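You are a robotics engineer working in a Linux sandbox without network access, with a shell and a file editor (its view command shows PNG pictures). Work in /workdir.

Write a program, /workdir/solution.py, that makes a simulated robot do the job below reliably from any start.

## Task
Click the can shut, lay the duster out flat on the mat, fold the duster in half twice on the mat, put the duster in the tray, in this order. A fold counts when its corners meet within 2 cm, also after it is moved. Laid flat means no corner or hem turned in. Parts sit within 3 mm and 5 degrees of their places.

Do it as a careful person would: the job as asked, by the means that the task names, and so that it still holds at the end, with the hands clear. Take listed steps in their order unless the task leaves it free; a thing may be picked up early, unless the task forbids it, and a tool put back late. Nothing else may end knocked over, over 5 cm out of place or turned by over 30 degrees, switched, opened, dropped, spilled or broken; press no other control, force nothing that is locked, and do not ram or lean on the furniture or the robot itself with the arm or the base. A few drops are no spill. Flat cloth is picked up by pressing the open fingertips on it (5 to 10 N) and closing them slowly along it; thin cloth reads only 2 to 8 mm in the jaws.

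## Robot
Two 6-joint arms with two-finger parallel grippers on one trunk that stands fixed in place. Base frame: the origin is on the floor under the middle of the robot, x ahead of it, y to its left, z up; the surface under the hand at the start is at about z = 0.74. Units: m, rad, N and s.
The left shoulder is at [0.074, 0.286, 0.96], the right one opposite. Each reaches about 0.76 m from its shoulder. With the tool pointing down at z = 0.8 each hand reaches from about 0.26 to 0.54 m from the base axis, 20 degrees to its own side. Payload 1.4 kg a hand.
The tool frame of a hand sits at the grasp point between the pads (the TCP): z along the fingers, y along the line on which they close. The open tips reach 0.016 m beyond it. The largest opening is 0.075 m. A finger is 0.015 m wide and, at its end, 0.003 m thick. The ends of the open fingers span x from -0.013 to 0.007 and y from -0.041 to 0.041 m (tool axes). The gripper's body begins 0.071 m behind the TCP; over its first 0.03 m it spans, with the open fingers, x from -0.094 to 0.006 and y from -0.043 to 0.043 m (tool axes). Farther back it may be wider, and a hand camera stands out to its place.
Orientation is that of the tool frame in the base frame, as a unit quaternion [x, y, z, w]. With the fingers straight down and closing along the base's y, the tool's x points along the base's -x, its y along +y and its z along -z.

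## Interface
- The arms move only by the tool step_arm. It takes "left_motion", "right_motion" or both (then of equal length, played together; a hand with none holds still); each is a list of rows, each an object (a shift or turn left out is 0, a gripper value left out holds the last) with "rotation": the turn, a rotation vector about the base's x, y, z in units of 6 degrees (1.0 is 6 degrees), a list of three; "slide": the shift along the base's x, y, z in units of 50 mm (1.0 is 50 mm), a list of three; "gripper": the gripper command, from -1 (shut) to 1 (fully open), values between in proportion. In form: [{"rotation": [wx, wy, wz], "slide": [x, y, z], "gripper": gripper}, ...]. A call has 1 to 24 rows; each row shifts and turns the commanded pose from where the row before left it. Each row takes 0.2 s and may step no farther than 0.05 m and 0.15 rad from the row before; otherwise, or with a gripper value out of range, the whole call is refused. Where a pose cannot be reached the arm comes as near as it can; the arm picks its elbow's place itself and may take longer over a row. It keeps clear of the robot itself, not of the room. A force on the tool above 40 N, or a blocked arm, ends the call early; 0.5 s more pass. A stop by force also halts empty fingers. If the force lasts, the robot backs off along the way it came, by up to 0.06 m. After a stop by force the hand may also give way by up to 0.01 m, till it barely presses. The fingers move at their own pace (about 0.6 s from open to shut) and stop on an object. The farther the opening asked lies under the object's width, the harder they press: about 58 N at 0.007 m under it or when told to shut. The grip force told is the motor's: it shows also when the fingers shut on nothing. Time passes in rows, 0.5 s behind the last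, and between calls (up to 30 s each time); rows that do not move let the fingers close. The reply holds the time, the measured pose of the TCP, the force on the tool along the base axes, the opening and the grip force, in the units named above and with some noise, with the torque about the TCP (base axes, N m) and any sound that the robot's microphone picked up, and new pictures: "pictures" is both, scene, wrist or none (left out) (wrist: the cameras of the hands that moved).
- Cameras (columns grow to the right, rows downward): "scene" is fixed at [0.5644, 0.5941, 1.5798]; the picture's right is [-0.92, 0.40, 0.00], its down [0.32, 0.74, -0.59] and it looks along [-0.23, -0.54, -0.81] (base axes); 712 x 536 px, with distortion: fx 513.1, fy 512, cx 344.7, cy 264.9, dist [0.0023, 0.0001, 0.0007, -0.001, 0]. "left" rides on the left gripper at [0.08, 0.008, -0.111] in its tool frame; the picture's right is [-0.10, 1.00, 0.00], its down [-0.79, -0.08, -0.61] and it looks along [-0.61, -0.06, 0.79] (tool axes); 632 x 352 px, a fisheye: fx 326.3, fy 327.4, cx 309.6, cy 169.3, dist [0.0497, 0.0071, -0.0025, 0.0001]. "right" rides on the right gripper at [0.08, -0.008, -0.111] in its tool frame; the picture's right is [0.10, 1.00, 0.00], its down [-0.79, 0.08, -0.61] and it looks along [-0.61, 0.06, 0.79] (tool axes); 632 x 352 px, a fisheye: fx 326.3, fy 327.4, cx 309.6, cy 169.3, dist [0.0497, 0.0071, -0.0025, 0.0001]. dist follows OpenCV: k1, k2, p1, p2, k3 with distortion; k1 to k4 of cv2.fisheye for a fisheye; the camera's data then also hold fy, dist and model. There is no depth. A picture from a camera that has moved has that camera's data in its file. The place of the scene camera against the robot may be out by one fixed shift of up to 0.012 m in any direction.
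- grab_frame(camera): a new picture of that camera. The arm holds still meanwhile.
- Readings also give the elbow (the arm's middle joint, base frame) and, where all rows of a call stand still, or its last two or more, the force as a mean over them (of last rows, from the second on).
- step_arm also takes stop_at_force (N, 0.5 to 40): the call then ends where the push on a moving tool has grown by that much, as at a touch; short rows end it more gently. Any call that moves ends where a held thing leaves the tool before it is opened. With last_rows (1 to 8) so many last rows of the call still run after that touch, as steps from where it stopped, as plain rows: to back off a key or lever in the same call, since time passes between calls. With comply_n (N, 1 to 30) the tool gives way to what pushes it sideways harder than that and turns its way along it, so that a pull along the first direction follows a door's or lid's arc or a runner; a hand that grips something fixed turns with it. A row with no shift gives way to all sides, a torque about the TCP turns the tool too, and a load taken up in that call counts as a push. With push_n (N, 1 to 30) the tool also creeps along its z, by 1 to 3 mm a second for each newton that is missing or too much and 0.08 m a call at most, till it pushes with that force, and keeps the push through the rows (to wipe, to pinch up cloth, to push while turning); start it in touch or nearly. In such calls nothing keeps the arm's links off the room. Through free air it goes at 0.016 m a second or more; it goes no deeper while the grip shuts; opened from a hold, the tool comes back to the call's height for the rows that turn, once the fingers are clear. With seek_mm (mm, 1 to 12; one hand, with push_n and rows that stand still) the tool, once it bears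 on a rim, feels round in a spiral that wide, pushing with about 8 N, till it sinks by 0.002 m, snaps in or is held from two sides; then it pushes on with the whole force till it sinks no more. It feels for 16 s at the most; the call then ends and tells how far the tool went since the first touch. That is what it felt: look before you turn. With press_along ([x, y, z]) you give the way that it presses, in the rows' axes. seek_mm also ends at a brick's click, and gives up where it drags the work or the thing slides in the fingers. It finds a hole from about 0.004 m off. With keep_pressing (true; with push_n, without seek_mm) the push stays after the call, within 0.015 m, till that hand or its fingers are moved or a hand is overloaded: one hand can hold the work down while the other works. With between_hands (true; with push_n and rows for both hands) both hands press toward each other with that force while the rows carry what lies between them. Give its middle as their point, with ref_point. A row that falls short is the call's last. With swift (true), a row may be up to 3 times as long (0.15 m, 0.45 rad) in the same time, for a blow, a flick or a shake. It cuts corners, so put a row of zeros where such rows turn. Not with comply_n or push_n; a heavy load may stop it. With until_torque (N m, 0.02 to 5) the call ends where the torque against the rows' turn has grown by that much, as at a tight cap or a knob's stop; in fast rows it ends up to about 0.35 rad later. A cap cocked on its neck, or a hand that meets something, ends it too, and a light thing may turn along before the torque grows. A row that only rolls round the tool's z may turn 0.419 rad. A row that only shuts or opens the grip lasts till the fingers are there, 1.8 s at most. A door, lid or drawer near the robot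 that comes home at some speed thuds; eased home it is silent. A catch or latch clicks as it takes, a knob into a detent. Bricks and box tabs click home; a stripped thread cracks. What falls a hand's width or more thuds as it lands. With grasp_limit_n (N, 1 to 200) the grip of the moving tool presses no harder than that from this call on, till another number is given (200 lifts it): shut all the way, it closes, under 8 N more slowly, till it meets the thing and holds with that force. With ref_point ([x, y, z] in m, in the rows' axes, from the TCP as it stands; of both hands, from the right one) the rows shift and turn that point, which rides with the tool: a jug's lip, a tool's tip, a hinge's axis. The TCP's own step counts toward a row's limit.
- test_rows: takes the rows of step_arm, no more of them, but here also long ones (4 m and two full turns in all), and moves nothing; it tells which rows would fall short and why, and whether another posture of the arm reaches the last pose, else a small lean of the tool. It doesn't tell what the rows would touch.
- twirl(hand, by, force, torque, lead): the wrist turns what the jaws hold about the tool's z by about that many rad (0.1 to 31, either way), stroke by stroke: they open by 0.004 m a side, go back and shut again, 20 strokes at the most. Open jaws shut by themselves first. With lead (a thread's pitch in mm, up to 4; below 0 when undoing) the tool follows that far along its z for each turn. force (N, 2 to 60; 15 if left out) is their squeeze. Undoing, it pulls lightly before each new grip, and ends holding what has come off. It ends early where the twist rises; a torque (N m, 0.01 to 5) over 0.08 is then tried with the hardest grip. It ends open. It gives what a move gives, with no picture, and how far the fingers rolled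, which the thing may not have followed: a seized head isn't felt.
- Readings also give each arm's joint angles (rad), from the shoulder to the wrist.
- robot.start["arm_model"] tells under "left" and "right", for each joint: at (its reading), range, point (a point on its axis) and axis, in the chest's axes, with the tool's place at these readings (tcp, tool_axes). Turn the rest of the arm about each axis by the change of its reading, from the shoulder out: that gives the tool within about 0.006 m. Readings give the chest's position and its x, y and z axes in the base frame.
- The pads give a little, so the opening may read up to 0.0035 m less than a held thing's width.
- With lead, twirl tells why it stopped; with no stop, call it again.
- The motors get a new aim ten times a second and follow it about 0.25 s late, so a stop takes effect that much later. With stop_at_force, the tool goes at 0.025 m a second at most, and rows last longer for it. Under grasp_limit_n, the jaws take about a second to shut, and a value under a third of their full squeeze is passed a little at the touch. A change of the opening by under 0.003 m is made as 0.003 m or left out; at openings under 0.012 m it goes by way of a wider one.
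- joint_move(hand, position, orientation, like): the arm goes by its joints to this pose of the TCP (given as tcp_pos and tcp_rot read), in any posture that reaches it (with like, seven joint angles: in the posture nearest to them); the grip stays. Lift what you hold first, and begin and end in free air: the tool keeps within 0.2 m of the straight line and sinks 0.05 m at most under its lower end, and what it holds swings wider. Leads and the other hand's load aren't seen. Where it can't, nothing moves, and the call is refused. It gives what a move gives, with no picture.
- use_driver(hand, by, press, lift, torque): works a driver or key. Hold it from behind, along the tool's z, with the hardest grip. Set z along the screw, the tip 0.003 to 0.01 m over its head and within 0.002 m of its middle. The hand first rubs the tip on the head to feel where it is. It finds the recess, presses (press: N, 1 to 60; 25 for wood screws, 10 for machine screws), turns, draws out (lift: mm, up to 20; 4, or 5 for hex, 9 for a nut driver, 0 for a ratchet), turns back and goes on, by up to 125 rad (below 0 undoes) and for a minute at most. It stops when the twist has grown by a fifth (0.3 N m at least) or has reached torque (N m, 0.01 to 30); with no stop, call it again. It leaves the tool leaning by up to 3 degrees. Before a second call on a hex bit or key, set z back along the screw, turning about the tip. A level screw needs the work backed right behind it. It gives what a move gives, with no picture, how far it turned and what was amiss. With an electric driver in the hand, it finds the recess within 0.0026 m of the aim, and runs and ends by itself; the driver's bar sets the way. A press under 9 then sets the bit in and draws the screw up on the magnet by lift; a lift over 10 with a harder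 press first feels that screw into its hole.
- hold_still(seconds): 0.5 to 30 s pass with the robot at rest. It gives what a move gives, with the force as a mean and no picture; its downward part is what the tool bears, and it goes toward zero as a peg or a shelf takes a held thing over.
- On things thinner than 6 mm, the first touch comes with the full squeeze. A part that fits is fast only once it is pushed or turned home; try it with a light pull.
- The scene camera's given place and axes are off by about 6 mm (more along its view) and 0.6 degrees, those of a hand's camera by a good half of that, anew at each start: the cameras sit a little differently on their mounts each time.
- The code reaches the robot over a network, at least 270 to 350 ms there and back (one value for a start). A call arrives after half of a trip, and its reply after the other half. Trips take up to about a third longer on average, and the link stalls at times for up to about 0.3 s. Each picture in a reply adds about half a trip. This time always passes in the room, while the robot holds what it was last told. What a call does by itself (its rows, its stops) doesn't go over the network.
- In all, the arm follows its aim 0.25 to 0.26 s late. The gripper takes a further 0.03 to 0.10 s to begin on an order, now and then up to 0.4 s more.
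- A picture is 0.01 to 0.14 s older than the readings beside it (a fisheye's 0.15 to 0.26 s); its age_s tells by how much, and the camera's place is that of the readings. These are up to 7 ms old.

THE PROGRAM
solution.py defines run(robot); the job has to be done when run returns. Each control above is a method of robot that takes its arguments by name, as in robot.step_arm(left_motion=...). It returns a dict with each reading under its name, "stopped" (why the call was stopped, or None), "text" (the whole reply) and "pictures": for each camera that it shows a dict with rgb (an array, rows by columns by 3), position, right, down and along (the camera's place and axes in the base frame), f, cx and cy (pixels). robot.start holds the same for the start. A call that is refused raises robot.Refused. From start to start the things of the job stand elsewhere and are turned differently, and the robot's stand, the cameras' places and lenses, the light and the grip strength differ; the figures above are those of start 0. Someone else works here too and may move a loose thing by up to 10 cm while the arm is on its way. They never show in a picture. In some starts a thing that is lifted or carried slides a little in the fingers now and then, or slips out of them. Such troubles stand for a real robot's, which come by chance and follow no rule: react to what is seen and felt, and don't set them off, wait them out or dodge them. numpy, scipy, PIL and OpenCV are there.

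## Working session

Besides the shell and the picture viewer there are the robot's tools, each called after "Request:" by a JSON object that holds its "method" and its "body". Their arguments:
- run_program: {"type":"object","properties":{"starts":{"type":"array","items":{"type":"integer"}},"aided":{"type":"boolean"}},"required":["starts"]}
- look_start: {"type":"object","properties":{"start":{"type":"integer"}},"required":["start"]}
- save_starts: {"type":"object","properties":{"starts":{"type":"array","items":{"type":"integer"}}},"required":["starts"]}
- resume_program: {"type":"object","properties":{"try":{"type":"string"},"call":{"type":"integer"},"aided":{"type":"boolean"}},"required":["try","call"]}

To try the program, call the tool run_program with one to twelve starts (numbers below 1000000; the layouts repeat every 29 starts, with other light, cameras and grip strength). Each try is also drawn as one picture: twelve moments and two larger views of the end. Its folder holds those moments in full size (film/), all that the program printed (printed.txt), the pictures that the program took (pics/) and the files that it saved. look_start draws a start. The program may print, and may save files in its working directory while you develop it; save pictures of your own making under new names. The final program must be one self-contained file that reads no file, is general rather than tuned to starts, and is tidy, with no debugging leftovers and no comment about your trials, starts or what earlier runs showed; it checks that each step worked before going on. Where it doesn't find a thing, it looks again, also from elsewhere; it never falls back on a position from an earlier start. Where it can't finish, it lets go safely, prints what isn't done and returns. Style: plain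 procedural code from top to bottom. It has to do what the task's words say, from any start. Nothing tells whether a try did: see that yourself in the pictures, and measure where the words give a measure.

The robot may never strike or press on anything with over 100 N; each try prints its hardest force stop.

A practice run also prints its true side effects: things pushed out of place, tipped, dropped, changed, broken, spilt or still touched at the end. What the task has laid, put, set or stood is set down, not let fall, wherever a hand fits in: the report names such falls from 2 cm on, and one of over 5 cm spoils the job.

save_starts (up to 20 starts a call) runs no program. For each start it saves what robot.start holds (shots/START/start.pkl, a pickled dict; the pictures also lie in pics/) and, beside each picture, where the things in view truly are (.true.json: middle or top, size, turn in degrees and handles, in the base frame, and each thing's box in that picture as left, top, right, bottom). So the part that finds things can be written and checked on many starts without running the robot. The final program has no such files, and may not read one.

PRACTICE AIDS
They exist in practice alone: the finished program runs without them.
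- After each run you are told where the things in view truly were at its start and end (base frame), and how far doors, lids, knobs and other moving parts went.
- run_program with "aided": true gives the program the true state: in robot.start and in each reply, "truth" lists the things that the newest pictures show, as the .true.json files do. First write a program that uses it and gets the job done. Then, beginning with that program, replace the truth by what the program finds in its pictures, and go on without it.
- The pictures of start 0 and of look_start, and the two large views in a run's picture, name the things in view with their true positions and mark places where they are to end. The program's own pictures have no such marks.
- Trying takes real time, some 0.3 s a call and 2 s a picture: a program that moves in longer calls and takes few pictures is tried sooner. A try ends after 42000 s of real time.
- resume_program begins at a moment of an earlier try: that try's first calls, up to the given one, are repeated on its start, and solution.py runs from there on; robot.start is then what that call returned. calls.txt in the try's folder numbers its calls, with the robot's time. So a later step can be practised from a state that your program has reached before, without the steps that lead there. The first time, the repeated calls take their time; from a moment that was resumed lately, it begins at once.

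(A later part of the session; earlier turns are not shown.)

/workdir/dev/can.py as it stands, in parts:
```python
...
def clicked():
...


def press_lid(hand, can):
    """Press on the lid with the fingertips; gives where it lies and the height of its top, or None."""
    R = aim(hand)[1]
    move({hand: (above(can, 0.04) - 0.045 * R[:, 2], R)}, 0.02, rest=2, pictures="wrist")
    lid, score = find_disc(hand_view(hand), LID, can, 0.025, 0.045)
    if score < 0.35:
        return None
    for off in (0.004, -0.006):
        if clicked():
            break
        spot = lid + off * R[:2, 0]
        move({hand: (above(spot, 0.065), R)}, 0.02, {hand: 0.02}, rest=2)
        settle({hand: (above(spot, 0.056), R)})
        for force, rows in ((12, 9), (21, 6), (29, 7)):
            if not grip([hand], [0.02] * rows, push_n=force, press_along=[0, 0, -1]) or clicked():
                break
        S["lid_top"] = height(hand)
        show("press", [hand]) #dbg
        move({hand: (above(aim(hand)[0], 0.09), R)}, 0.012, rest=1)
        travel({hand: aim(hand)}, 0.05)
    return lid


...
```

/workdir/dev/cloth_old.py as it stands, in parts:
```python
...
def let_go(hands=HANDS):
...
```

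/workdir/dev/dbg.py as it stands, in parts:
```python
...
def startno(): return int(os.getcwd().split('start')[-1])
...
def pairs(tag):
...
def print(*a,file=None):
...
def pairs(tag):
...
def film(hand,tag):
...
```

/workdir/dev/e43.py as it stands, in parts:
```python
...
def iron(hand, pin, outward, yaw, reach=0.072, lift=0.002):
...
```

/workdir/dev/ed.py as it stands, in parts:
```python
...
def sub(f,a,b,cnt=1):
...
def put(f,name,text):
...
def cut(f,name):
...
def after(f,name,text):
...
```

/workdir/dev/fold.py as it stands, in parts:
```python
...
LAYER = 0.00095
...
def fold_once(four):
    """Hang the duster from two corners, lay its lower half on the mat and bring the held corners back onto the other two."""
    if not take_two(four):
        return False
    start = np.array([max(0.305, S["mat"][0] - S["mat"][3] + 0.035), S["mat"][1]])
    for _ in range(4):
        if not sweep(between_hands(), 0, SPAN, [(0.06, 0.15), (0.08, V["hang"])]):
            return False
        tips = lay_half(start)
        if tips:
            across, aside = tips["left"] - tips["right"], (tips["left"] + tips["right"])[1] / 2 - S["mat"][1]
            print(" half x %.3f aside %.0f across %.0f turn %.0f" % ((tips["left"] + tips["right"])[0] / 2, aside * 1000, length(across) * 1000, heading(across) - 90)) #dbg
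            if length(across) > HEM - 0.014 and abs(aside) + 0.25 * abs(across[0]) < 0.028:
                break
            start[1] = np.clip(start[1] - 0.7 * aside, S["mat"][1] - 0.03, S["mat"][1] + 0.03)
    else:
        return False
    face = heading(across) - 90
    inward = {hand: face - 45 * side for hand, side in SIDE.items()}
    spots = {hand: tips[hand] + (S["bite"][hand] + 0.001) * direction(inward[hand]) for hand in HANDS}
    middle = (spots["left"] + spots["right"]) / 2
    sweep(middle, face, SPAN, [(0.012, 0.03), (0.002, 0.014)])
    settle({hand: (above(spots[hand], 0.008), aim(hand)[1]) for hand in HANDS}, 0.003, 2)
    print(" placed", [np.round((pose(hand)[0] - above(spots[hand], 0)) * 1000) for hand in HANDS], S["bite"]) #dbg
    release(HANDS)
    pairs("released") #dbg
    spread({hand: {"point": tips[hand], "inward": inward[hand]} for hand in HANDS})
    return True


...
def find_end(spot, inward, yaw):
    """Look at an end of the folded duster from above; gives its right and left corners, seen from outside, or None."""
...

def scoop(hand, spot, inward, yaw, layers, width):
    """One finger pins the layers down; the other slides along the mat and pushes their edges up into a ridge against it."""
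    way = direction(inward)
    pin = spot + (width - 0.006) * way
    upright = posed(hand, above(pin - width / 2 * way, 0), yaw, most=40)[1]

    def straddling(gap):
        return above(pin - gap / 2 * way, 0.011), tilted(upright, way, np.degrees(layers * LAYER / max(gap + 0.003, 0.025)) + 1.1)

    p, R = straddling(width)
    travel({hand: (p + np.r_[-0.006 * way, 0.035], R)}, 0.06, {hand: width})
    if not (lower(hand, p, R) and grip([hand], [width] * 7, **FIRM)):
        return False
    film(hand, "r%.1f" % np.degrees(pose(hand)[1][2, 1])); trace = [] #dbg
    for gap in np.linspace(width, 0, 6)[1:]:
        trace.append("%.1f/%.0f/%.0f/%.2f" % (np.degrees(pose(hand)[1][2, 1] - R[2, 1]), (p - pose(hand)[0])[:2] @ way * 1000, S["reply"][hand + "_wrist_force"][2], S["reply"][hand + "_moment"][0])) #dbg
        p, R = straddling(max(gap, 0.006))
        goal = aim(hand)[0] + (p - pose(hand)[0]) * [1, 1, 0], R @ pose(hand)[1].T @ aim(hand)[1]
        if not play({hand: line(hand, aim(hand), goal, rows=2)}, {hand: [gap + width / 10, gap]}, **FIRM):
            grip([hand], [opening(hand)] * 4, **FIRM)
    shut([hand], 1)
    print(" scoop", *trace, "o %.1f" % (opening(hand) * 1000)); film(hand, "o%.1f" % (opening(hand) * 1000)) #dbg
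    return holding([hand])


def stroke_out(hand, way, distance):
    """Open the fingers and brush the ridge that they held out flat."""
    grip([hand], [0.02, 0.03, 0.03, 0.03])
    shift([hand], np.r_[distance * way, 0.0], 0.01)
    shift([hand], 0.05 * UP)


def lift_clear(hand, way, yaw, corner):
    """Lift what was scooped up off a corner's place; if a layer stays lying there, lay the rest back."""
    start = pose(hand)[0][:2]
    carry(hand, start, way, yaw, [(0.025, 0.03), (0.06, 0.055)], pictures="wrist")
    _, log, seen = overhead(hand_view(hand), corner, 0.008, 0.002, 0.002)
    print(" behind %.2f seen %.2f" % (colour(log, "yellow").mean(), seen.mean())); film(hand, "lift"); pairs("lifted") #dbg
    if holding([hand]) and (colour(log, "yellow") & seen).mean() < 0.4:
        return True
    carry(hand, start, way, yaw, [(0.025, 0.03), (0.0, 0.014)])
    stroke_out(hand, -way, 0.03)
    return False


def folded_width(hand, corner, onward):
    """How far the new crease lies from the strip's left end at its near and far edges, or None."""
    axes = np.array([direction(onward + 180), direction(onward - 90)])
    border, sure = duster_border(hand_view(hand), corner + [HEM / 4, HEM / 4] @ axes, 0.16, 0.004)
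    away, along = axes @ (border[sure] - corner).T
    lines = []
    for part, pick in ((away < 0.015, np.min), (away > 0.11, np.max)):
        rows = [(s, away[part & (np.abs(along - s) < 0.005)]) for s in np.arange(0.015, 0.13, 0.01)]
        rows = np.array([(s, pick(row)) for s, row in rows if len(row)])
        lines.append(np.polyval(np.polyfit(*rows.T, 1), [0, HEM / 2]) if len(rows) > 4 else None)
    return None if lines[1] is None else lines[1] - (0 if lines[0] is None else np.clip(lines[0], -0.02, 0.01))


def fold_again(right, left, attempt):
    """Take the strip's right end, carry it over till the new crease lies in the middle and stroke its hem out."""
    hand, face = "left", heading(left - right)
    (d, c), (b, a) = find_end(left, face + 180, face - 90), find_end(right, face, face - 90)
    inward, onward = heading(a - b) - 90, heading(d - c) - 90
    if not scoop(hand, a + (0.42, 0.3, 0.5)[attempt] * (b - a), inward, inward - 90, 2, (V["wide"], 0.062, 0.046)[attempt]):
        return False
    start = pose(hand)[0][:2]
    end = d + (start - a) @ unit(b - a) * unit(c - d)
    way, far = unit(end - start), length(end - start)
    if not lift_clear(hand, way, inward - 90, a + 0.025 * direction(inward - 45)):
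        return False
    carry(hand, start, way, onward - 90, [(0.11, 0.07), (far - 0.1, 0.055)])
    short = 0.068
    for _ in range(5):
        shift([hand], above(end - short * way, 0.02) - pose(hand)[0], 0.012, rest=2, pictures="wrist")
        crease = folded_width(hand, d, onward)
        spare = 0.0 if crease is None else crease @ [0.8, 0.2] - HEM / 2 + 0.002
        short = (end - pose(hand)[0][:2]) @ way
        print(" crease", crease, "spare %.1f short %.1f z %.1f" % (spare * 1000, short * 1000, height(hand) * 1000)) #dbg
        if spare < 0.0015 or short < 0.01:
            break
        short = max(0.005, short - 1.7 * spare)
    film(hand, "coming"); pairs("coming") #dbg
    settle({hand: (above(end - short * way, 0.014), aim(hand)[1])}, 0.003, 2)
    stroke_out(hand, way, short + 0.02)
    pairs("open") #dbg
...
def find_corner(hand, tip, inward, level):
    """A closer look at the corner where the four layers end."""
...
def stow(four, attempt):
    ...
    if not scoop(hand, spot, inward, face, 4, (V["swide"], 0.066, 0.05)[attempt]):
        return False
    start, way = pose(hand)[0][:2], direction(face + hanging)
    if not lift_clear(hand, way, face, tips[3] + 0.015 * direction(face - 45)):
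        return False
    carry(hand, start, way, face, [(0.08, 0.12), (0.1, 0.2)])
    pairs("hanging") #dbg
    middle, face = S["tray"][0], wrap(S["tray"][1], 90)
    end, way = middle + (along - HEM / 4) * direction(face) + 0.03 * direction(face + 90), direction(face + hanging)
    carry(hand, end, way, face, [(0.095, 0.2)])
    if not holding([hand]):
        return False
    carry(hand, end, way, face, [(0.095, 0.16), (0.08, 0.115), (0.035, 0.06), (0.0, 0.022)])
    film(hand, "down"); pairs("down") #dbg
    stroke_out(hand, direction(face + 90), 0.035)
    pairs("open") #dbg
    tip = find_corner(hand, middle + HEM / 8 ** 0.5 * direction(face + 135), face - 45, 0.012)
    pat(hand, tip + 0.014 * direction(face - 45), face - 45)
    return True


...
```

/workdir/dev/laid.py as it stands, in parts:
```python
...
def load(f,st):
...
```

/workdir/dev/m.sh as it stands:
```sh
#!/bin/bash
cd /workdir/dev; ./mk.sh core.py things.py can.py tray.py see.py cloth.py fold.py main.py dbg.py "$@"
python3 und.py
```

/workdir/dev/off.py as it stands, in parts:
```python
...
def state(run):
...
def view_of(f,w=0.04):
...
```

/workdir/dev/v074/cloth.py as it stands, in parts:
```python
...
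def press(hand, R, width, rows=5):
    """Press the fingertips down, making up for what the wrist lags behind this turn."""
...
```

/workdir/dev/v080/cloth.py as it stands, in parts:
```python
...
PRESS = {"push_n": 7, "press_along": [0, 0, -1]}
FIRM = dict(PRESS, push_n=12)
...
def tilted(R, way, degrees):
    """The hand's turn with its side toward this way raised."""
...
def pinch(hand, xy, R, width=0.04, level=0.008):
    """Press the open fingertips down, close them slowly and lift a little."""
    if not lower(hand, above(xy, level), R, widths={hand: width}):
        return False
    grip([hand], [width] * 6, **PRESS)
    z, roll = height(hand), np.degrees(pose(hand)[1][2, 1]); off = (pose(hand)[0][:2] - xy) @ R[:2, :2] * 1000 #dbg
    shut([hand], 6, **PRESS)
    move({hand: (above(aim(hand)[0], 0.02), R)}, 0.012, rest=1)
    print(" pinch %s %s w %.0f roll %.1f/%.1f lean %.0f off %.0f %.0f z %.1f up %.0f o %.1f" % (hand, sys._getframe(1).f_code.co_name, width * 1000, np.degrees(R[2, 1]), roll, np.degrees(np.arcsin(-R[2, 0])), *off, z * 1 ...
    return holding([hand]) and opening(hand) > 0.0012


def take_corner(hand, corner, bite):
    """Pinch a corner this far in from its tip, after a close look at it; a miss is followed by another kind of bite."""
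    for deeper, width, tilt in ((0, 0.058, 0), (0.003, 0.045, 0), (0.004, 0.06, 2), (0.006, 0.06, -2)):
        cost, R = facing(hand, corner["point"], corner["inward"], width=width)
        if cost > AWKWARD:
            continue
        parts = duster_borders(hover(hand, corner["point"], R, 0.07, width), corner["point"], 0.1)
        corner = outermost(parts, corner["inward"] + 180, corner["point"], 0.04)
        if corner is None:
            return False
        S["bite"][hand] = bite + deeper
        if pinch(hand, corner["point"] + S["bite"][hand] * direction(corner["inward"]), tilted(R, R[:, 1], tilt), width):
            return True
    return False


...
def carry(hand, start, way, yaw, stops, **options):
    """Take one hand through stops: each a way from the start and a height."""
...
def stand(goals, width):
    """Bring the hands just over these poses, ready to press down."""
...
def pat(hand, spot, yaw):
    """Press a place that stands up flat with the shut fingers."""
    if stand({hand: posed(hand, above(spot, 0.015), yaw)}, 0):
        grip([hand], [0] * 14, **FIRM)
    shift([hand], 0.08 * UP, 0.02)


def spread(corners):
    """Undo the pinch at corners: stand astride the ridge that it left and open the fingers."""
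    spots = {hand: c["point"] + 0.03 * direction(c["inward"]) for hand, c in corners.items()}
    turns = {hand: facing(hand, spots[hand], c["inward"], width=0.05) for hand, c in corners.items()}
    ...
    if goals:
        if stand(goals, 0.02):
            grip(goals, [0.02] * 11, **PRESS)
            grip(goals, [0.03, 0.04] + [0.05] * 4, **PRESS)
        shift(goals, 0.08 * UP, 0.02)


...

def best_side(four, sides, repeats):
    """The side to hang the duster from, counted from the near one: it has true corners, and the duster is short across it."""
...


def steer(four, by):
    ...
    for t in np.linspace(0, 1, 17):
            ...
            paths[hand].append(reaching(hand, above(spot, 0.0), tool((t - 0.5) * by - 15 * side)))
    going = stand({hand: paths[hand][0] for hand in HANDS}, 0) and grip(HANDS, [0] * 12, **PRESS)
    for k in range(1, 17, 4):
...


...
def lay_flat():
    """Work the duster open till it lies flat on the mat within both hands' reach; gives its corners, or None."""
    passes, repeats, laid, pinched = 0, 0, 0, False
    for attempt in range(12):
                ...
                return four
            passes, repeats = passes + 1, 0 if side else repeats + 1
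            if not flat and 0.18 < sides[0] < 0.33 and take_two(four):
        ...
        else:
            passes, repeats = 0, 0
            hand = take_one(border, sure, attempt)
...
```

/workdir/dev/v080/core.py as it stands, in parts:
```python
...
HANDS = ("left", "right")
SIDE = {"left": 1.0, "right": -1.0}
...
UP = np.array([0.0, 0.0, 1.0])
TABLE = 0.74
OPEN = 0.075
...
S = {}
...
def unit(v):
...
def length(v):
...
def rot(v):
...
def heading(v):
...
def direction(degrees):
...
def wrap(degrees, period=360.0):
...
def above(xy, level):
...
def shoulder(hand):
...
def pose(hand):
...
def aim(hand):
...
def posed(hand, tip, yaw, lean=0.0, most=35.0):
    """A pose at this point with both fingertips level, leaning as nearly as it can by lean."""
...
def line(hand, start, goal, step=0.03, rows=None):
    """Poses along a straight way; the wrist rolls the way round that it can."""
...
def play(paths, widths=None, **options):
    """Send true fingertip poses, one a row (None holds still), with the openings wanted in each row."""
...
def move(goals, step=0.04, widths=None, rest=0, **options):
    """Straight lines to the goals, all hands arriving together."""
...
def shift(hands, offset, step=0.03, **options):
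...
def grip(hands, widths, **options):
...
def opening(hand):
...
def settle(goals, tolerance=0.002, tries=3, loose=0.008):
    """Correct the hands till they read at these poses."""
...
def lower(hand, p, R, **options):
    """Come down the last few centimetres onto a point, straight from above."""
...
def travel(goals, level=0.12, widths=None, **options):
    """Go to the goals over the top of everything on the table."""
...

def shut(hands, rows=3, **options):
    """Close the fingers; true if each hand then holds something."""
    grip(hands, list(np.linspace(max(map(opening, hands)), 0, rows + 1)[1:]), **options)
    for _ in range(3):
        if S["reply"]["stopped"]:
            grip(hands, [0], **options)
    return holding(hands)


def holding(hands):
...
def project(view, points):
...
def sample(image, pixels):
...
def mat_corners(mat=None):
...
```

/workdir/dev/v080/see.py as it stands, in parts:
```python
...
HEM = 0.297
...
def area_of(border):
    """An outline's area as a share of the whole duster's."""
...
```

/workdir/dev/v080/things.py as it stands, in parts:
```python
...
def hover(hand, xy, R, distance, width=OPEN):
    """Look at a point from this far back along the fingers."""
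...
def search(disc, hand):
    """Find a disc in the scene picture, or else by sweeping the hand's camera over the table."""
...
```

View /workdir/tmp/a.png

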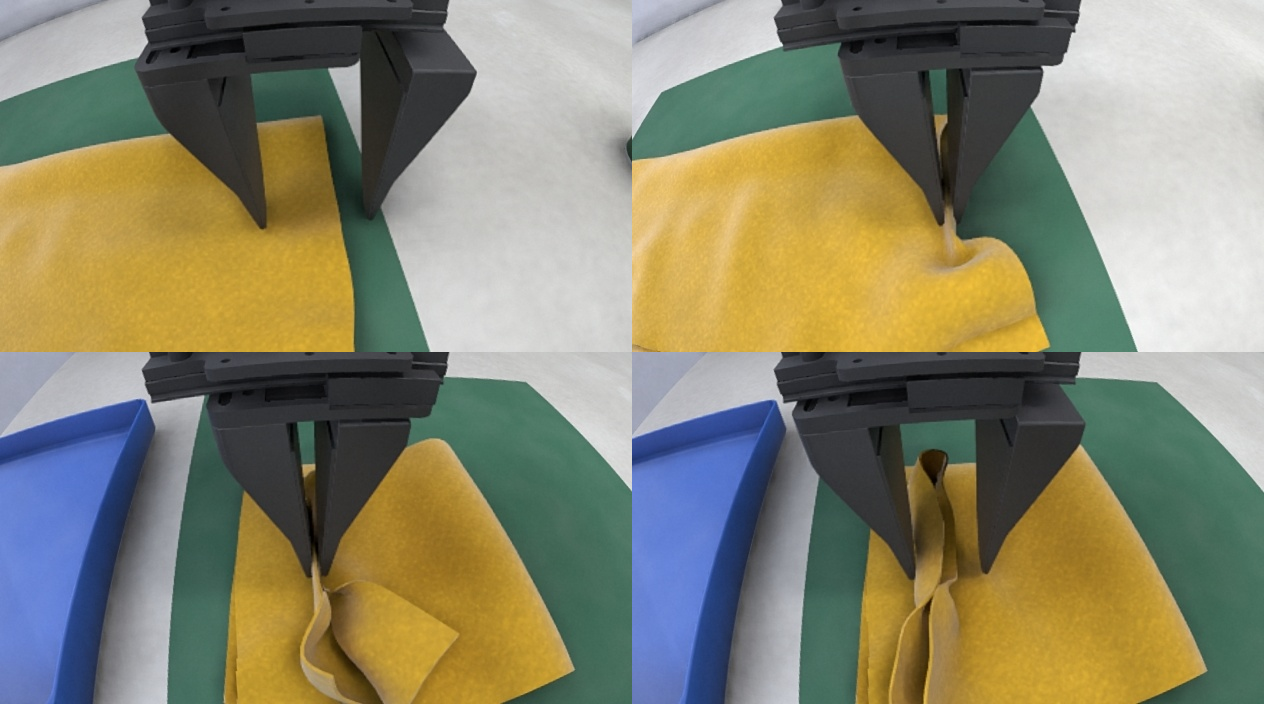

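```bash
cd /workdir/dev; ls ../runs/082_start21/pics | head -30 | tr '\n' ' '; cat ../runs/082_start21/pics/$(ls ../runs/082_start21/pics | grep left.json | sed -n 3p) | tr -d ' \n' | cut -c1-600; echo; cat t11.py | head -20; head -20 ../runs/082_start21/calls.txt | tr '\n' ';'
```

```text
191_scene.json 191_scene.png 192_scene.json 192_scene.png 193_left.json 193_left.png 194_left.json 194_left.png 203_left.json 203_left.png 211_left.json 211_left.png 212_left.json 212_left.png 213_scene.json 213_scene.png 216_left.json 216_left.png 217_scene.json 217_scene.png 219_left.json 219_left.png 222_left.json 222_left.png 223_scene.json 223_scene.png 228_left.json 228_left.png 230_left.json 230_left.png {"position":[0.3078,0.0174,0.8657],"right":[0.1396,0.9898,0.0294],"down":[0.7541,-0.1255,0.6446],"along":[0.6418,-0.0678,-0.7639],"f":326.3,"cx":309.6,"cy":169.3,"fy":327.4,"dist":[0.0497,0.0071,-0.0025,0.0001],"model":"fisheye","age_s":0.214}

exec(open('flats.py').read().split("if __name__")[0])
def faults(border,four):
    out=[]
    for k in range(4):
        a,b=four[k-1]['tip'],four[k]['tip']
        chord=a+np.linspace(0.1,0.9,17)[:,None]*(b-a)
        bent=np.linalg.norm(border[None]-chord[:,None],axis=2).min(1).mean()
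        out.append((round(1000*(0.29-length(b-a))),round(1000*bent)))
    return out
for a in sys.argv[1:]:
    a,*m=a.split(':'); r='/workdir/runs/%s_start%s'%tuple(a.split('_')); state(r)
    for t,o in re.findall(r'truly t=(\d+) open ([\d.]+)',open(r+'/notes.txt').read()):
        if float(o)>float(m[0] if m else 0.6):
            f=scene_at(r,float(t)); b,s=duster_border(view_of(f),S['mat'][:2]+[0.02,0],0.48); four,sides=four_corners(b)
            fa=faults(b,four); c=np.array([abs(l)+3*d for l,d in fa]); cost=c-0.5*np.roll(c,2)
            print(tagof(f),o,fa,cost,'NRFL'[np.argmin(cost)])
1 3.0 s step_arm;2 3.3 s grab_frame;3 6.5 s step_arm;4 9.5 s step_arm;5 13.4 s step_arm;6 16.8 s step_arm;7 21.3 s step_arm;8 21.7 s grab_frame;9 23.3 s grab_frame;10 28.2 s step_arm;11 31.3 s step_arm;12 33.0 s step_arm;13 36.9 s step_arm;14 37.3 s grab_frame;15 38.5 s grab_frame;16 43.3 s step_arm;17 46.7 s step_arm;18 48.8 s step_arm;19 50.0 s step_arm;20 51.5 s step_arm;
```

```bash
cd /workdir/dev; sed -n '/^def state/,/^def [a-rt-z]/p;/^def view_of/,/^def /p' off.py | head -24; cat > t12.py <<'EOF'
exec(open('flats.py').read().split("if __name__")[0])
state('/workdir/runs/080_start21')
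ims=[]
for n in (194,203,211):
    v=view_of('/workdir/runs/082_start21/pics/%d_left.png'%n)
    size=400; c=np.array([0.45,0.05]); g=np.linspace(0.16,-0.16,size); X,Y=np.meshgrid(c[0]+g,c[1]+g,indexing='ij')
    px=project(v,np.c_[X.ravel(),Y.ravel(),np.full(X.size,TABLE+0.002)]).reshape(size,size,2)
    im=sample(v['rgb'],px)[:,:,::-1].copy()
    P=lambda p:(int((c[1]+0.16-p[1])/0.32*size),int((c[0]+0.16-p[0])/0.32*size))
    m=mat_corners()
    for i in range(4): cv2.line(im,P(m[i-1]),P(m[i]),(0,0,255),1)
    for p in ((0.455,-0.004),(0.31,0.01)): cv2.circle(im,P(p),3,(255,0,0),1)
    ims.append(im)
cv2.imwrite('/workdir/tmp/a.png',np.hstack(ims))
EOF
python3 t12.py
```

```text
def state(run):
    S.clear(); S.update(pickle.load(open(run+'/state.pkl','rb')))
def view_of(f,w=0.04):
def view_of(f,w=0.04):
    j=json.load(open(f[:-4]+'.json')); j['rgb']=cv2.imread(f)[:,:,::-1].copy(); name=f[:-4].split('_')[-1]; rep=None
    if name!='scene':
        R=np.array([j['right'],j['down'],j['along']]).T@MOUNT[name][1].T; R=Rotation.from_matrix(R)
        rep={name+'_opening':w,name+'_tcp_pos':np.array(j['position'])-R.apply(MOUNT[name][0]),name+'_tcp_rot':R.as_quat()}
    return make_view(name,rep,j)
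def true_of(n):
```

View /workdir/tmp/a.png

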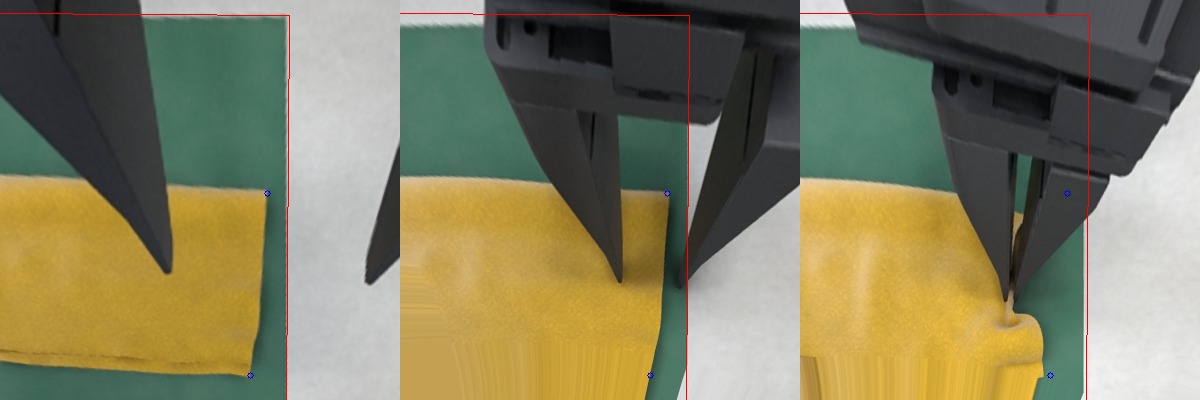

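```bash
cd /workdir/dev; grep -h "pinch .* take_corner" ../runs/080_*/notes.txt | sed -e 's/.*off //; s/ z.*//' | awk '{printf "%s,%s ",$1,$2}'; echo; python3 - <<'EOF'
import glob,re,numpy as np
for f in glob.glob('/workdir/runs/080_*/log.txt'):
    L=open(f).read().split('\n')
    out=[]
    for i,l in enumerate(L):
        if re.search(r' (pinch|scoop)<',l) and 'lower' in L[i-1]:
            P=[np.array(re.search(r'\[([^\]]*)\]',x).group(1).split(),float) for x in L[i-2:i+1]]
            out.append('%+d:%d'%(P[1][2]-P[0][2],np.linalg.norm((P[2]-P[1])[:2])))
    print(*out,end=' ')
EOF
```

```text
-0,-0 -3,2 -9,3 -2,-1 1,0 1,-0 -0,0 3,2 1,-1 -11,3 1,-0 1,0 -0,-0 -10,2 -1,-1 2,1 -0,1 -0,0 -2,1 -5,2 3,-1 -7,6 4,0 3,-0 0,-1 -8,0 0,0 -3,-2 1,-0 -8,2 -4,1 0,-1 1,-1 -1,1 -4,3 1,-0 -2,1 1,1 -1,-1 -1,0 2,1 0,0 -10,2 0,-1 -0,2 -2,1 2,1 4,2 -0,-1 -3,1 -1,1 -2,-2 -13,0 -0,-1 -0,-0 -4,5 -5,5 0,-0 -6,-6 2,1 -7,3 1,0 -1,0 0,-0 -0,0 -2,1 -3,2 1,1 0,-1 -2,1 -2,1 2,1 
+0:7 -1:1 +1:7 +0:0 +0:6 -3:0 +1:8 -5:4 -3:1 -3:1 -1:8 +0:2 -2:1 +3:7 +1:7 -1:1 +0:1 +0:8 +4:1 -2:1 -17:0 +0:4 +2:4 -7:2 +2:4 -1:3 +1:2 -3:1 -3:1 +0:1 -3:1 -2:1 -4:1 -4:1 +0:10 -1:1 -2:0 +2:8 -3:1 +1:1 -1:2 +1:6 -6:0 +1:2 -1:3 -2:1 +3:6 +0:1 -1:8 +0:1 -2:2 -3:1 +1:6 -2:0 -4:5 -2:2 -3:2 -4:0 +4:0 +2:6 +2:2 -1:4 +1:2 -1:1 -5:3 +0:0 -2:0 +1:4 +3:9 -2:1 -1:1 -3:1 -3:0 -3:2 -2:1 -5:1 -4:2 -2:2 -18:1 +1:10 +0:2 -2:1 -5:0 +0:10 -3:1 -4:2 +3:2 -3:0 -2:3 +5:6 +2:5 -1:4 -3:1 +2:4 -1:1 +1:2 -18:1 -2:0 +5:3 -2:4 -1:0 -17:1 -2:1 -17:2 -3:1 
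```

```bash
cd /workdir/dev; cat > t13.py <<'EOF'
import sys,glob,re,cv2,numpy as np
# close-ups taken by take_corner<take_two hovers
ims=[]
for a in sys.argv[1:]:
    r='/workdir/runs/%s_start%s'%tuple(a.split('_')); L=open(r+'/log.txt').read().split('\n')
    calls=[(int(l.split()[0]),float(l.split()[1])) for l in open(r+'/calls.txt')]
    t0=min([float(l.split()[0]) for l in L if 'lay_out' in l]+[1e9])
    for i,l in enumerate(L[:-1]):
        if 'travel<hover' in l and 'lower<pinch' in L[i+1] and float(l.split()[0])>t0:
            t=float(l.split()[0]); h={'l':'left','r':'right'}[l.split()[2]]
            for n,tt in calls:
                f=r+'/pics/%03d_%s.png'%(n,h)
                if abs(tt-t)<0.8 and glob.glob(f):
                    im=cv2.imread(f)[::-1,::-1][130:340,200:452].copy(); cv2.putText(im,'%s %d %s'%(a,t,h[0]),(2,205),0,.45,(255,255,255),1); ims.append(cv2.resize(im,(180,150),interpolation=cv2.INTER_AREA)); break
cols=7
while len(ims)%cols: ims.append(0*ims[0])
cv2.imwrite('/workdir/tmp/a.png',np.vstack([np.hstack(ims[i:i+cols]) for i in range(0,len(ims),cols)]))
EOF
python3 t13.py 080_11 080_14 080_17 080_9 080_3 080_8 080_21
```

```text
(no output)
```

View /workdir/tmp/a.png

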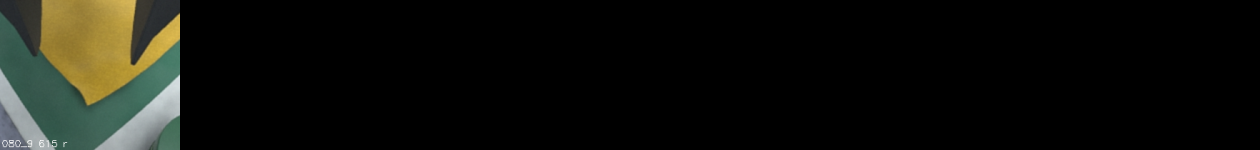

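```bash
cd /workdir/dev; r=../runs/080_start11; ls $r/pics | grep png | tail -12 | tr '\n' ' '; wc -l $r/calls.txt $r/log.txt; grep -n "travel<hover" $r/log.txt | tail -3 | cut -c1-60; tail -3 $r/calls.txt; sed -n '/^def scene_at/,/^def /p' flats.py
```

```text
217_scene.png 218_scene.png 231_scene.png 232_scene.png 233_right.png 242_left.png 263_scene.png 264_scene.png 268_scene.png 269_scene.png 270_right.png 279_left.png   260 ../runs/080_start11/calls.txt
  230 ../runs/080_start11/log.txt
  490 total
184:506 travel<hover l [324 271  70] d[ 3 -4  0] y-53 p0 r-0
205:579 travel<hover r [279 -24  77] d[ 2 -4 -7] y46 p1 r0.7
214:598 travel<hover l [261 246  74] d[ 7 -2 -4] y-42 p-1 r-
258 636.5 s step_arm
259 638.4 s step_arm
260 642.2 s step_arm
def scene_at(r,t):
    g=[float(l.split()[1]) for l in open(r+'/calls.txt') if 'grab' in l]
    return pics(r,'scene',1)[max(k for k,u in enumerate(g) if u<=t+2.5)]
if __name__=='__main__':
    cols=int(sys.argv[1]); ims=[]
    for a in sys.argv[2:]:
        a,*m=a.split(':'); r='/workdir/runs/%s_start%s'%tuple(a.split('_')); state(r)
        for t,o in re.findall(r'truly t=(\d+) open ([\d.]+)',open(r+'/notes.txt').read()):
            if float(o)>float(m[0] if m else 0.6):
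                f=scene_at(r,float(t)); ims.append(top(view_of(f),S['mat'][:2]+[-0.02,0],0.21,size=1260//cols,mark=False,tag=tagof(f)[:-2]+' '+o))
    tile(ims,cols)
```

```bash
cd /workdir/dev; cat > t13.py <<'EOF'
import sys,glob,re,cv2,json,numpy as np
ims=[]
for a in sys.argv[1:]:
    r='/workdir/runs/%s_start%s'%tuple(a.split('_'))
    for f in sorted(glob.glob(r+'/pics/*t.png')):
        j=json.load(open(f[:-3]+'json')); p=j['position']; n=int(f.split('/')[-1].split('_')[0])
        if n>100 and abs(p[2]-0.94)<0.014 and p[0]<0.28:
            im=cv2.imread(f)[::-1,::-1][150:350,205:445].copy(); cv2.putText(im,'%s %d %s'%(a,n,f[-9:-4]),(2,195),0,.5,(255,255,255),1); ims.append(cv2.resize(im,(156,130),interpolation=cv2.INTER_AREA))
cols=8
while len(ims)%cols: ims.append(0*ims[0])
cv2.imwrite('/workdir/tmp/a.png',np.vstack([np.hstack(ims[i:i+cols]) for i in range(0,len(ims),cols)]))
EOF
python3 t13.py 080_11 080_14 080_17 080_9 080_3 080_8 080_21
```

```text
(no output)
```

View /workdir/tmp/a.png

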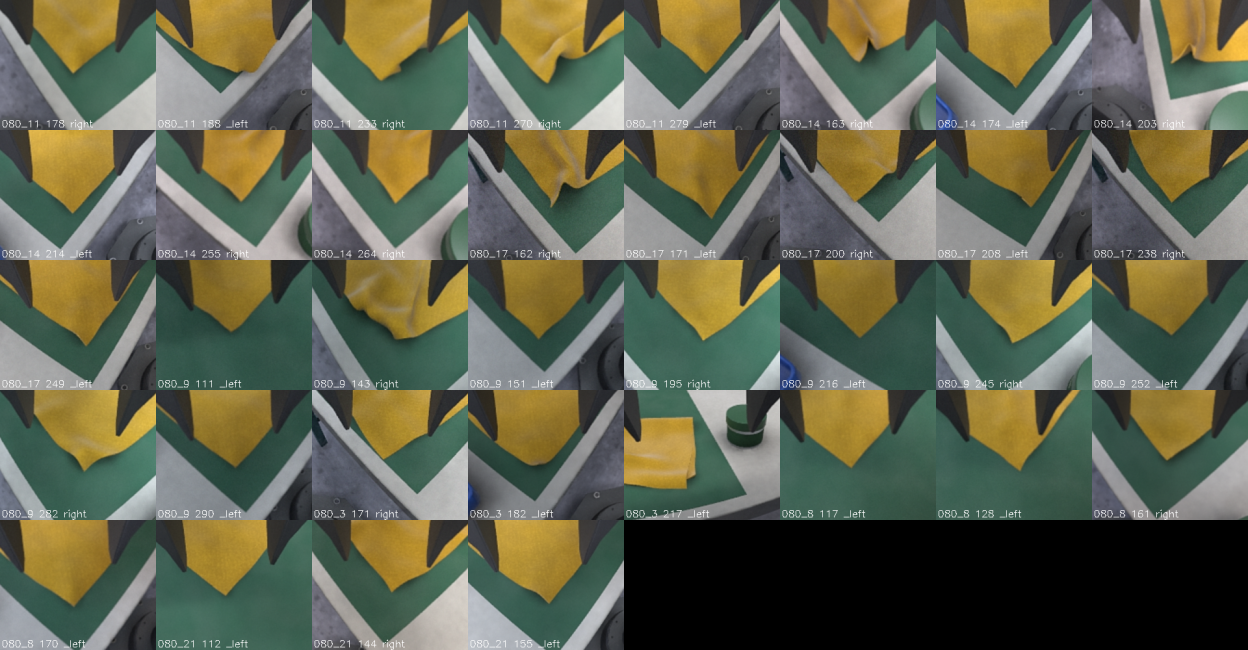

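```bash
cd /workdir/dev; cat > /tmp/p.py <<'EOF'
exec(open('ed.py').read())
after('core.py','grip','''def press(hands, width, rows, **options):
    """Press the fingertips down. The first row takes up the joints' slack, or the tips would slide outward."""
    return play({hand: [(aim(hand)[0] - 0.005 * UP, aim(hand)[1])] + [None] * rows for hand in hands}, {hand: width for hand in hands}, **options)''')
put('core.py','shut','''def shut(hands, rows=3, **options):
    """Close the fingers; true if each hand then holds something."""
    grip(hands, list(np.linspace(max(map(opening, hands)), 0, rows + 1)[1:]), **options)
    for _ in range(3):
        if S["reply"]["stopped"]:
            grip(hands, [0], **options)
    return holding(hands)''')
sub('can.py','''        for force, rows in ((12, 9), (21, 6), (29, 7)):
            if not grip([hand], [0.02] * rows, push_n=force, press_along=[0, 0, -1]) or clicked():
                break
''','''        press([hand], 0.02, 7, push_n=12, press_along=[0, 0, -1])
        for force in (21, 30):
            if not (clicked() or S["reply"]["stopped"]):
                grip([hand], [0.02] * 8, push_n=force, press_along=[0, 0, -1])
''')
sub('cloth.py','grip([hand], [width] * 6, **PRESS)','press([hand], width, 5, **PRESS)')
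sub('cloth.py','''    shut([hand], 6, **PRESS)
''','''    shut([hand], 6, **PRESS)
    S["pinched"] = pose(hand)[0][:2]
''')
sub('cloth.py','''        S["bite"][hand] = bite + deeper
        if pinch(hand, corner["point"] + S["bite"][hand] * direction(corner["inward"]), tilted(R, R[:, 1], tilt), width):
            return True''','''        if pinch(hand, corner["point"] + (bite + deeper) * direction(corner["inward"]), tilted(R, R[:, 1], tilt), width):
            S["bite"][hand] = (S["pinched"] - corner["point"]) @ direction(corner["inward"])
            return True''')
sub('cloth.py','grip([hand], [0] * 14, **FIRM)','press([hand], 0, 12, **FIRM)')
sub('cloth.py','grip(goals, [0.02] * 11, **PRESS)','press(goals, 0.02, 9, **PRESS)')
sub('cloth.py','grip(HANDS, [0] * 12, **PRESS)','press(HANDS, 0, 10, **PRESS)')
after('cloth.py','pat','''def iron(hand, hem, outward):
    """Smooth the duster toward a place on its hem: one finger pins it down and the other strokes outward as the hand opens."""
    way, gaps = direction(outward), np.linspace(0, 0.072, 9)[1:]
    pin = above(hem - 0.066 * way, 0.003)
    yaw = heading(pin - shoulder(hand))
    if stand({hand: (pin, tilted(posed(hand, pin, yaw + wrap(outward + 90 - yaw, 180), most=40)[1], way, 3.5))}, 0) and press([hand], 0, 9, **PRESS):
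        p, R = aim(hand)
        play({hand: [(p + np.r_[gap / 2 * way, 0.025 * gap], R) for gap in gaps] + [None]}, {hand: gaps}, **PRESS)
    move({hand: (above(pose(hand)[0], 0.06), aim(hand)[1])}, 0.02)''')
put('cloth.py','best_side','''def best_side(four, sides, stuck):
    """The side to hang the duster from, counted from the near one: it has true corners, and the duster is short across it."""
    faults = [abs(sides[k] - HEM + 0.007) + 0.5 * (sides[k - 1] + sides[k - 3])
              + sum(0.0003 * min(abs(c["angle"] - 90), 40) for c in (four[k - 1], four[k])) for k in range(4)]
    print(" faults", (np.array(faults) - 0.29) * 1000) #dbg
    return int(np.argmin(np.add(faults, [0.2 if stuck else -0.02, 0.008, 1, 0])))''')
sub('cloth.py','passes, repeats, laid, pinched = 0, 0, 0, False','passes, before, laid, pinched = 0, 0.0, 0, False')
sub('cloth.py','best_side(four, sides, repeats)','best_side(four, sides, area_of(border) < before + 0.3 * (0.95 - before))')
sub('cloth.py','passes, repeats = passes + 1, 0 if side else repeats + 1','passes, before = passes + 1, 0.0 if side else area_of(border)')
sub('cloth.py','passes, repeats = 0, 0','passes, before = 0, 0.0')
put('fold.py','scoop','''def scoop(hand, spot, inward, yaw, layers, width):
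    """One finger pins the layers down; the other slides along the mat and pushes their edges up into a ridge against it."""
    way = direction(inward)
    middle = spot + (width / 2 - 0.006) * way
    upright = posed(hand, above(middle, 0), yaw, most=40)[1]

    def astride(gap):
        return tilted(upright, way, np.degrees(layers * LAYER / max(gap + 0.003, 0.025)) + 1.1)

    travel({hand: (above(middle - 0.006 * way, 0.046), astride(width))}, 0.06, {hand: width})
    if not (lower(hand, above(middle, 0.011), astride(width)) and press([hand], width, 7, **FIRM)):
        return False
    film(hand, "r%.1f" % np.degrees(pose(hand)[1][2, 1])); trace = ["slid %.0f" % (length(middle - pose(hand)[0][:2]) * 1000)] #dbg
    middle = pose(hand)[0][:2]
    for gap in np.linspace(width, 0, 6)[1:]:
        ahead = middle + (width - max(gap, 0.006)) / 2 * way - pose(hand)[0][:2]
        goal = aim(hand)[0] + np.r_[ahead, 0], astride(gap) @ pose(hand)[1].T @ aim(hand)[1]
        if not play({hand: line(hand, aim(hand), goal, rows=2)}, {hand: [gap + width / 10, gap]}, **FIRM):
            grip([hand], [opening(hand)] * 4, **FIRM)
            trace.append("STOP") #dbg
        trace.append("%.1f/%.0f/%.0f" % (np.degrees(abs(pose(hand)[1][2, 1]) - abs(astride(gap)[2, 1])), (middle + (width - opening(hand)) / 2 * way - pose(hand)[0][:2]) @ way * 1000, S["reply"][hand + "_wrist_force"][2])) #dbg
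    shut([hand], 1)
    print(" scoop", *trace, "o %.1f" % (opening(hand) * 1000)); film(hand, "o%.1f" % (opening(hand) * 1000)) #dbg
    return holding([hand])''')
put('fold.py','stroke_out','''def let_go(hand, way):
    """Open the fingers, nudge the ridge that they held over toward the hem and rise."""
    grip([hand], [0.02, 0.03, 0.03, 0.03])
    shift([hand], np.r_[0.02 * way, 0.0], 0.01)
    shift([hand], 0.05 * UP)''')
sub('fold.py','''    stroke_out(hand, -way, 0.03)
''','''    let_go(hand, -way)
    iron(hand, start - 0.045 * way, heading(-way))
''')
cut('fold.py','folded_width')
put('fold.py','fold_again','''def fold_again(right, left, attempt):
    """Scoop up the strip's right end, carry it over onto the left end and smooth its hem out."""
    hand, face, width = "left", heading(left - right), (V["wide"], 0.056, 0.046)[attempt]
    (d, c), (b, a) = find_end(left, face + 180, face - 90), find_end(right, face, face - 90)
    inward, way, spot = heading(a - b) - 90, unit(d - a), a + (0.42, 0.3, 0.5)[attempt] * (b - a)
    if not scoop(hand, spot, inward, inward - 90, 2, width):
        return False
    start, yaw = spot + (width - 0.012) * direction(inward), 2 * heading(way) - inward - 90
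    far = (d + a - 2 * start) @ way
    if not lift_clear(hand, way, inward - 90, a + 0.025 * direction(inward - 45)):
        return False
    carry(hand, start, way, yaw, [(0.11, 0.07), (far - 0.06, 0.055), (far - 0.015, 0.022)])
    settle({hand: (above(start + far * way, 0.014), aim(hand)[1])}, 0.002, 2)
    film(hand, "coming"); pairs("coming") #dbg
    let_go(hand, way)
    for share in (0.55, 0.2):
        iron(hand, d + share * (c - d), heading(way))
    peek(hand, "twice", d, face - 135) #dbg
    return True''')
sub('fold.py','''    stroke_out(hand, direction(face + 90), 0.035)
    pairs("open") #dbg
    tip = find_corner(hand, middle + HEM / 8 ** 0.5 * direction(face + 135), face - 45, 0.012)
    pat(hand, tip + 0.014 * direction(face - 45), face - 45)
''','''    let_go(hand, direction(face + 90))
    pairs("open") #dbg
    tip = find_corner(hand, middle + HEM / 8 ** 0.5 * direction(face + 135), face - 45, 0.012)
    print(" tip", tip - middle) #dbg
    hem = middle + rot([0, 0, np.radians(face)])[:2, :2] @ np.clip((tip - middle) @ rot([0, 0, np.radians(face)])[:2, :2] + [0.025, 0], -0.08, 0.075)
    iron(hand, hem, face + 90)
    peek(hand, "tray", tip, face - 45) #dbg
''')
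sub('fold.py','+ 0.03 * direction(face + 90), direction(face + hanging)','+ 0.015 * direction(face + 90), direction(face + hanging)')
sub('fold.py','''    spread({hand: {"point": tips[hand], "inward": inward[hand]} for hand in HANDS})
''','''    for hand in HANDS: peek(hand, "released", tips[hand], inward[hand]) #dbg
    if V["finish"]:
        spread({hand: {"point": tips[hand], "inward": inward[hand]} for hand in HANDS})
    else:
        for hand in HANDS:
            iron(hand, tips[hand] + 0.018 * direction(face), face + 90 * SIDE[hand])
    for hand in HANDS: peek(hand, "once", tips[hand], inward[hand]) #dbg
''')
EOF
python3 /tmp/p.py
cat >> dbg.py <<'EOF'
def peek(hand, tag, tip, inward):
    v = hover(hand, tip + 0.015 * direction(inward), posed(hand, above(tip, 0.06), inward)[1], 0.06, OPEN); c = pairs(tag + hand[0])
    pickle.dump(({k: x for k, x in v.items() if k != "log"}, {k: x for k, x in S.items() if k in ("error", "tip", "mat", "white", "tray")}, c, tip, inward), open("p%03d_%s.pkl" % (COUNT[0], tag), "wb"))
EOF
cat > e44.py <<'EOF'
V={}; LIMIT=800; ROUNDS=1
def setup():
    n=[2,3,4,6,7,8,10,12,13,15,19,21].index(startno())
    V.update(hang=0.345, path=([(-0.035,0.26),(0.045,0.19)],[(-0.03,0.3),(0.0,0.25),(0.06,0.185)])[n%2], wide=0.046, swide=0.056, along=(0.03,0.05)[n%2], finish=n//2%2); print(V)
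EOF
./m.sh e44.py
```

```text
dups ['play', 'report', 'pairs']
```

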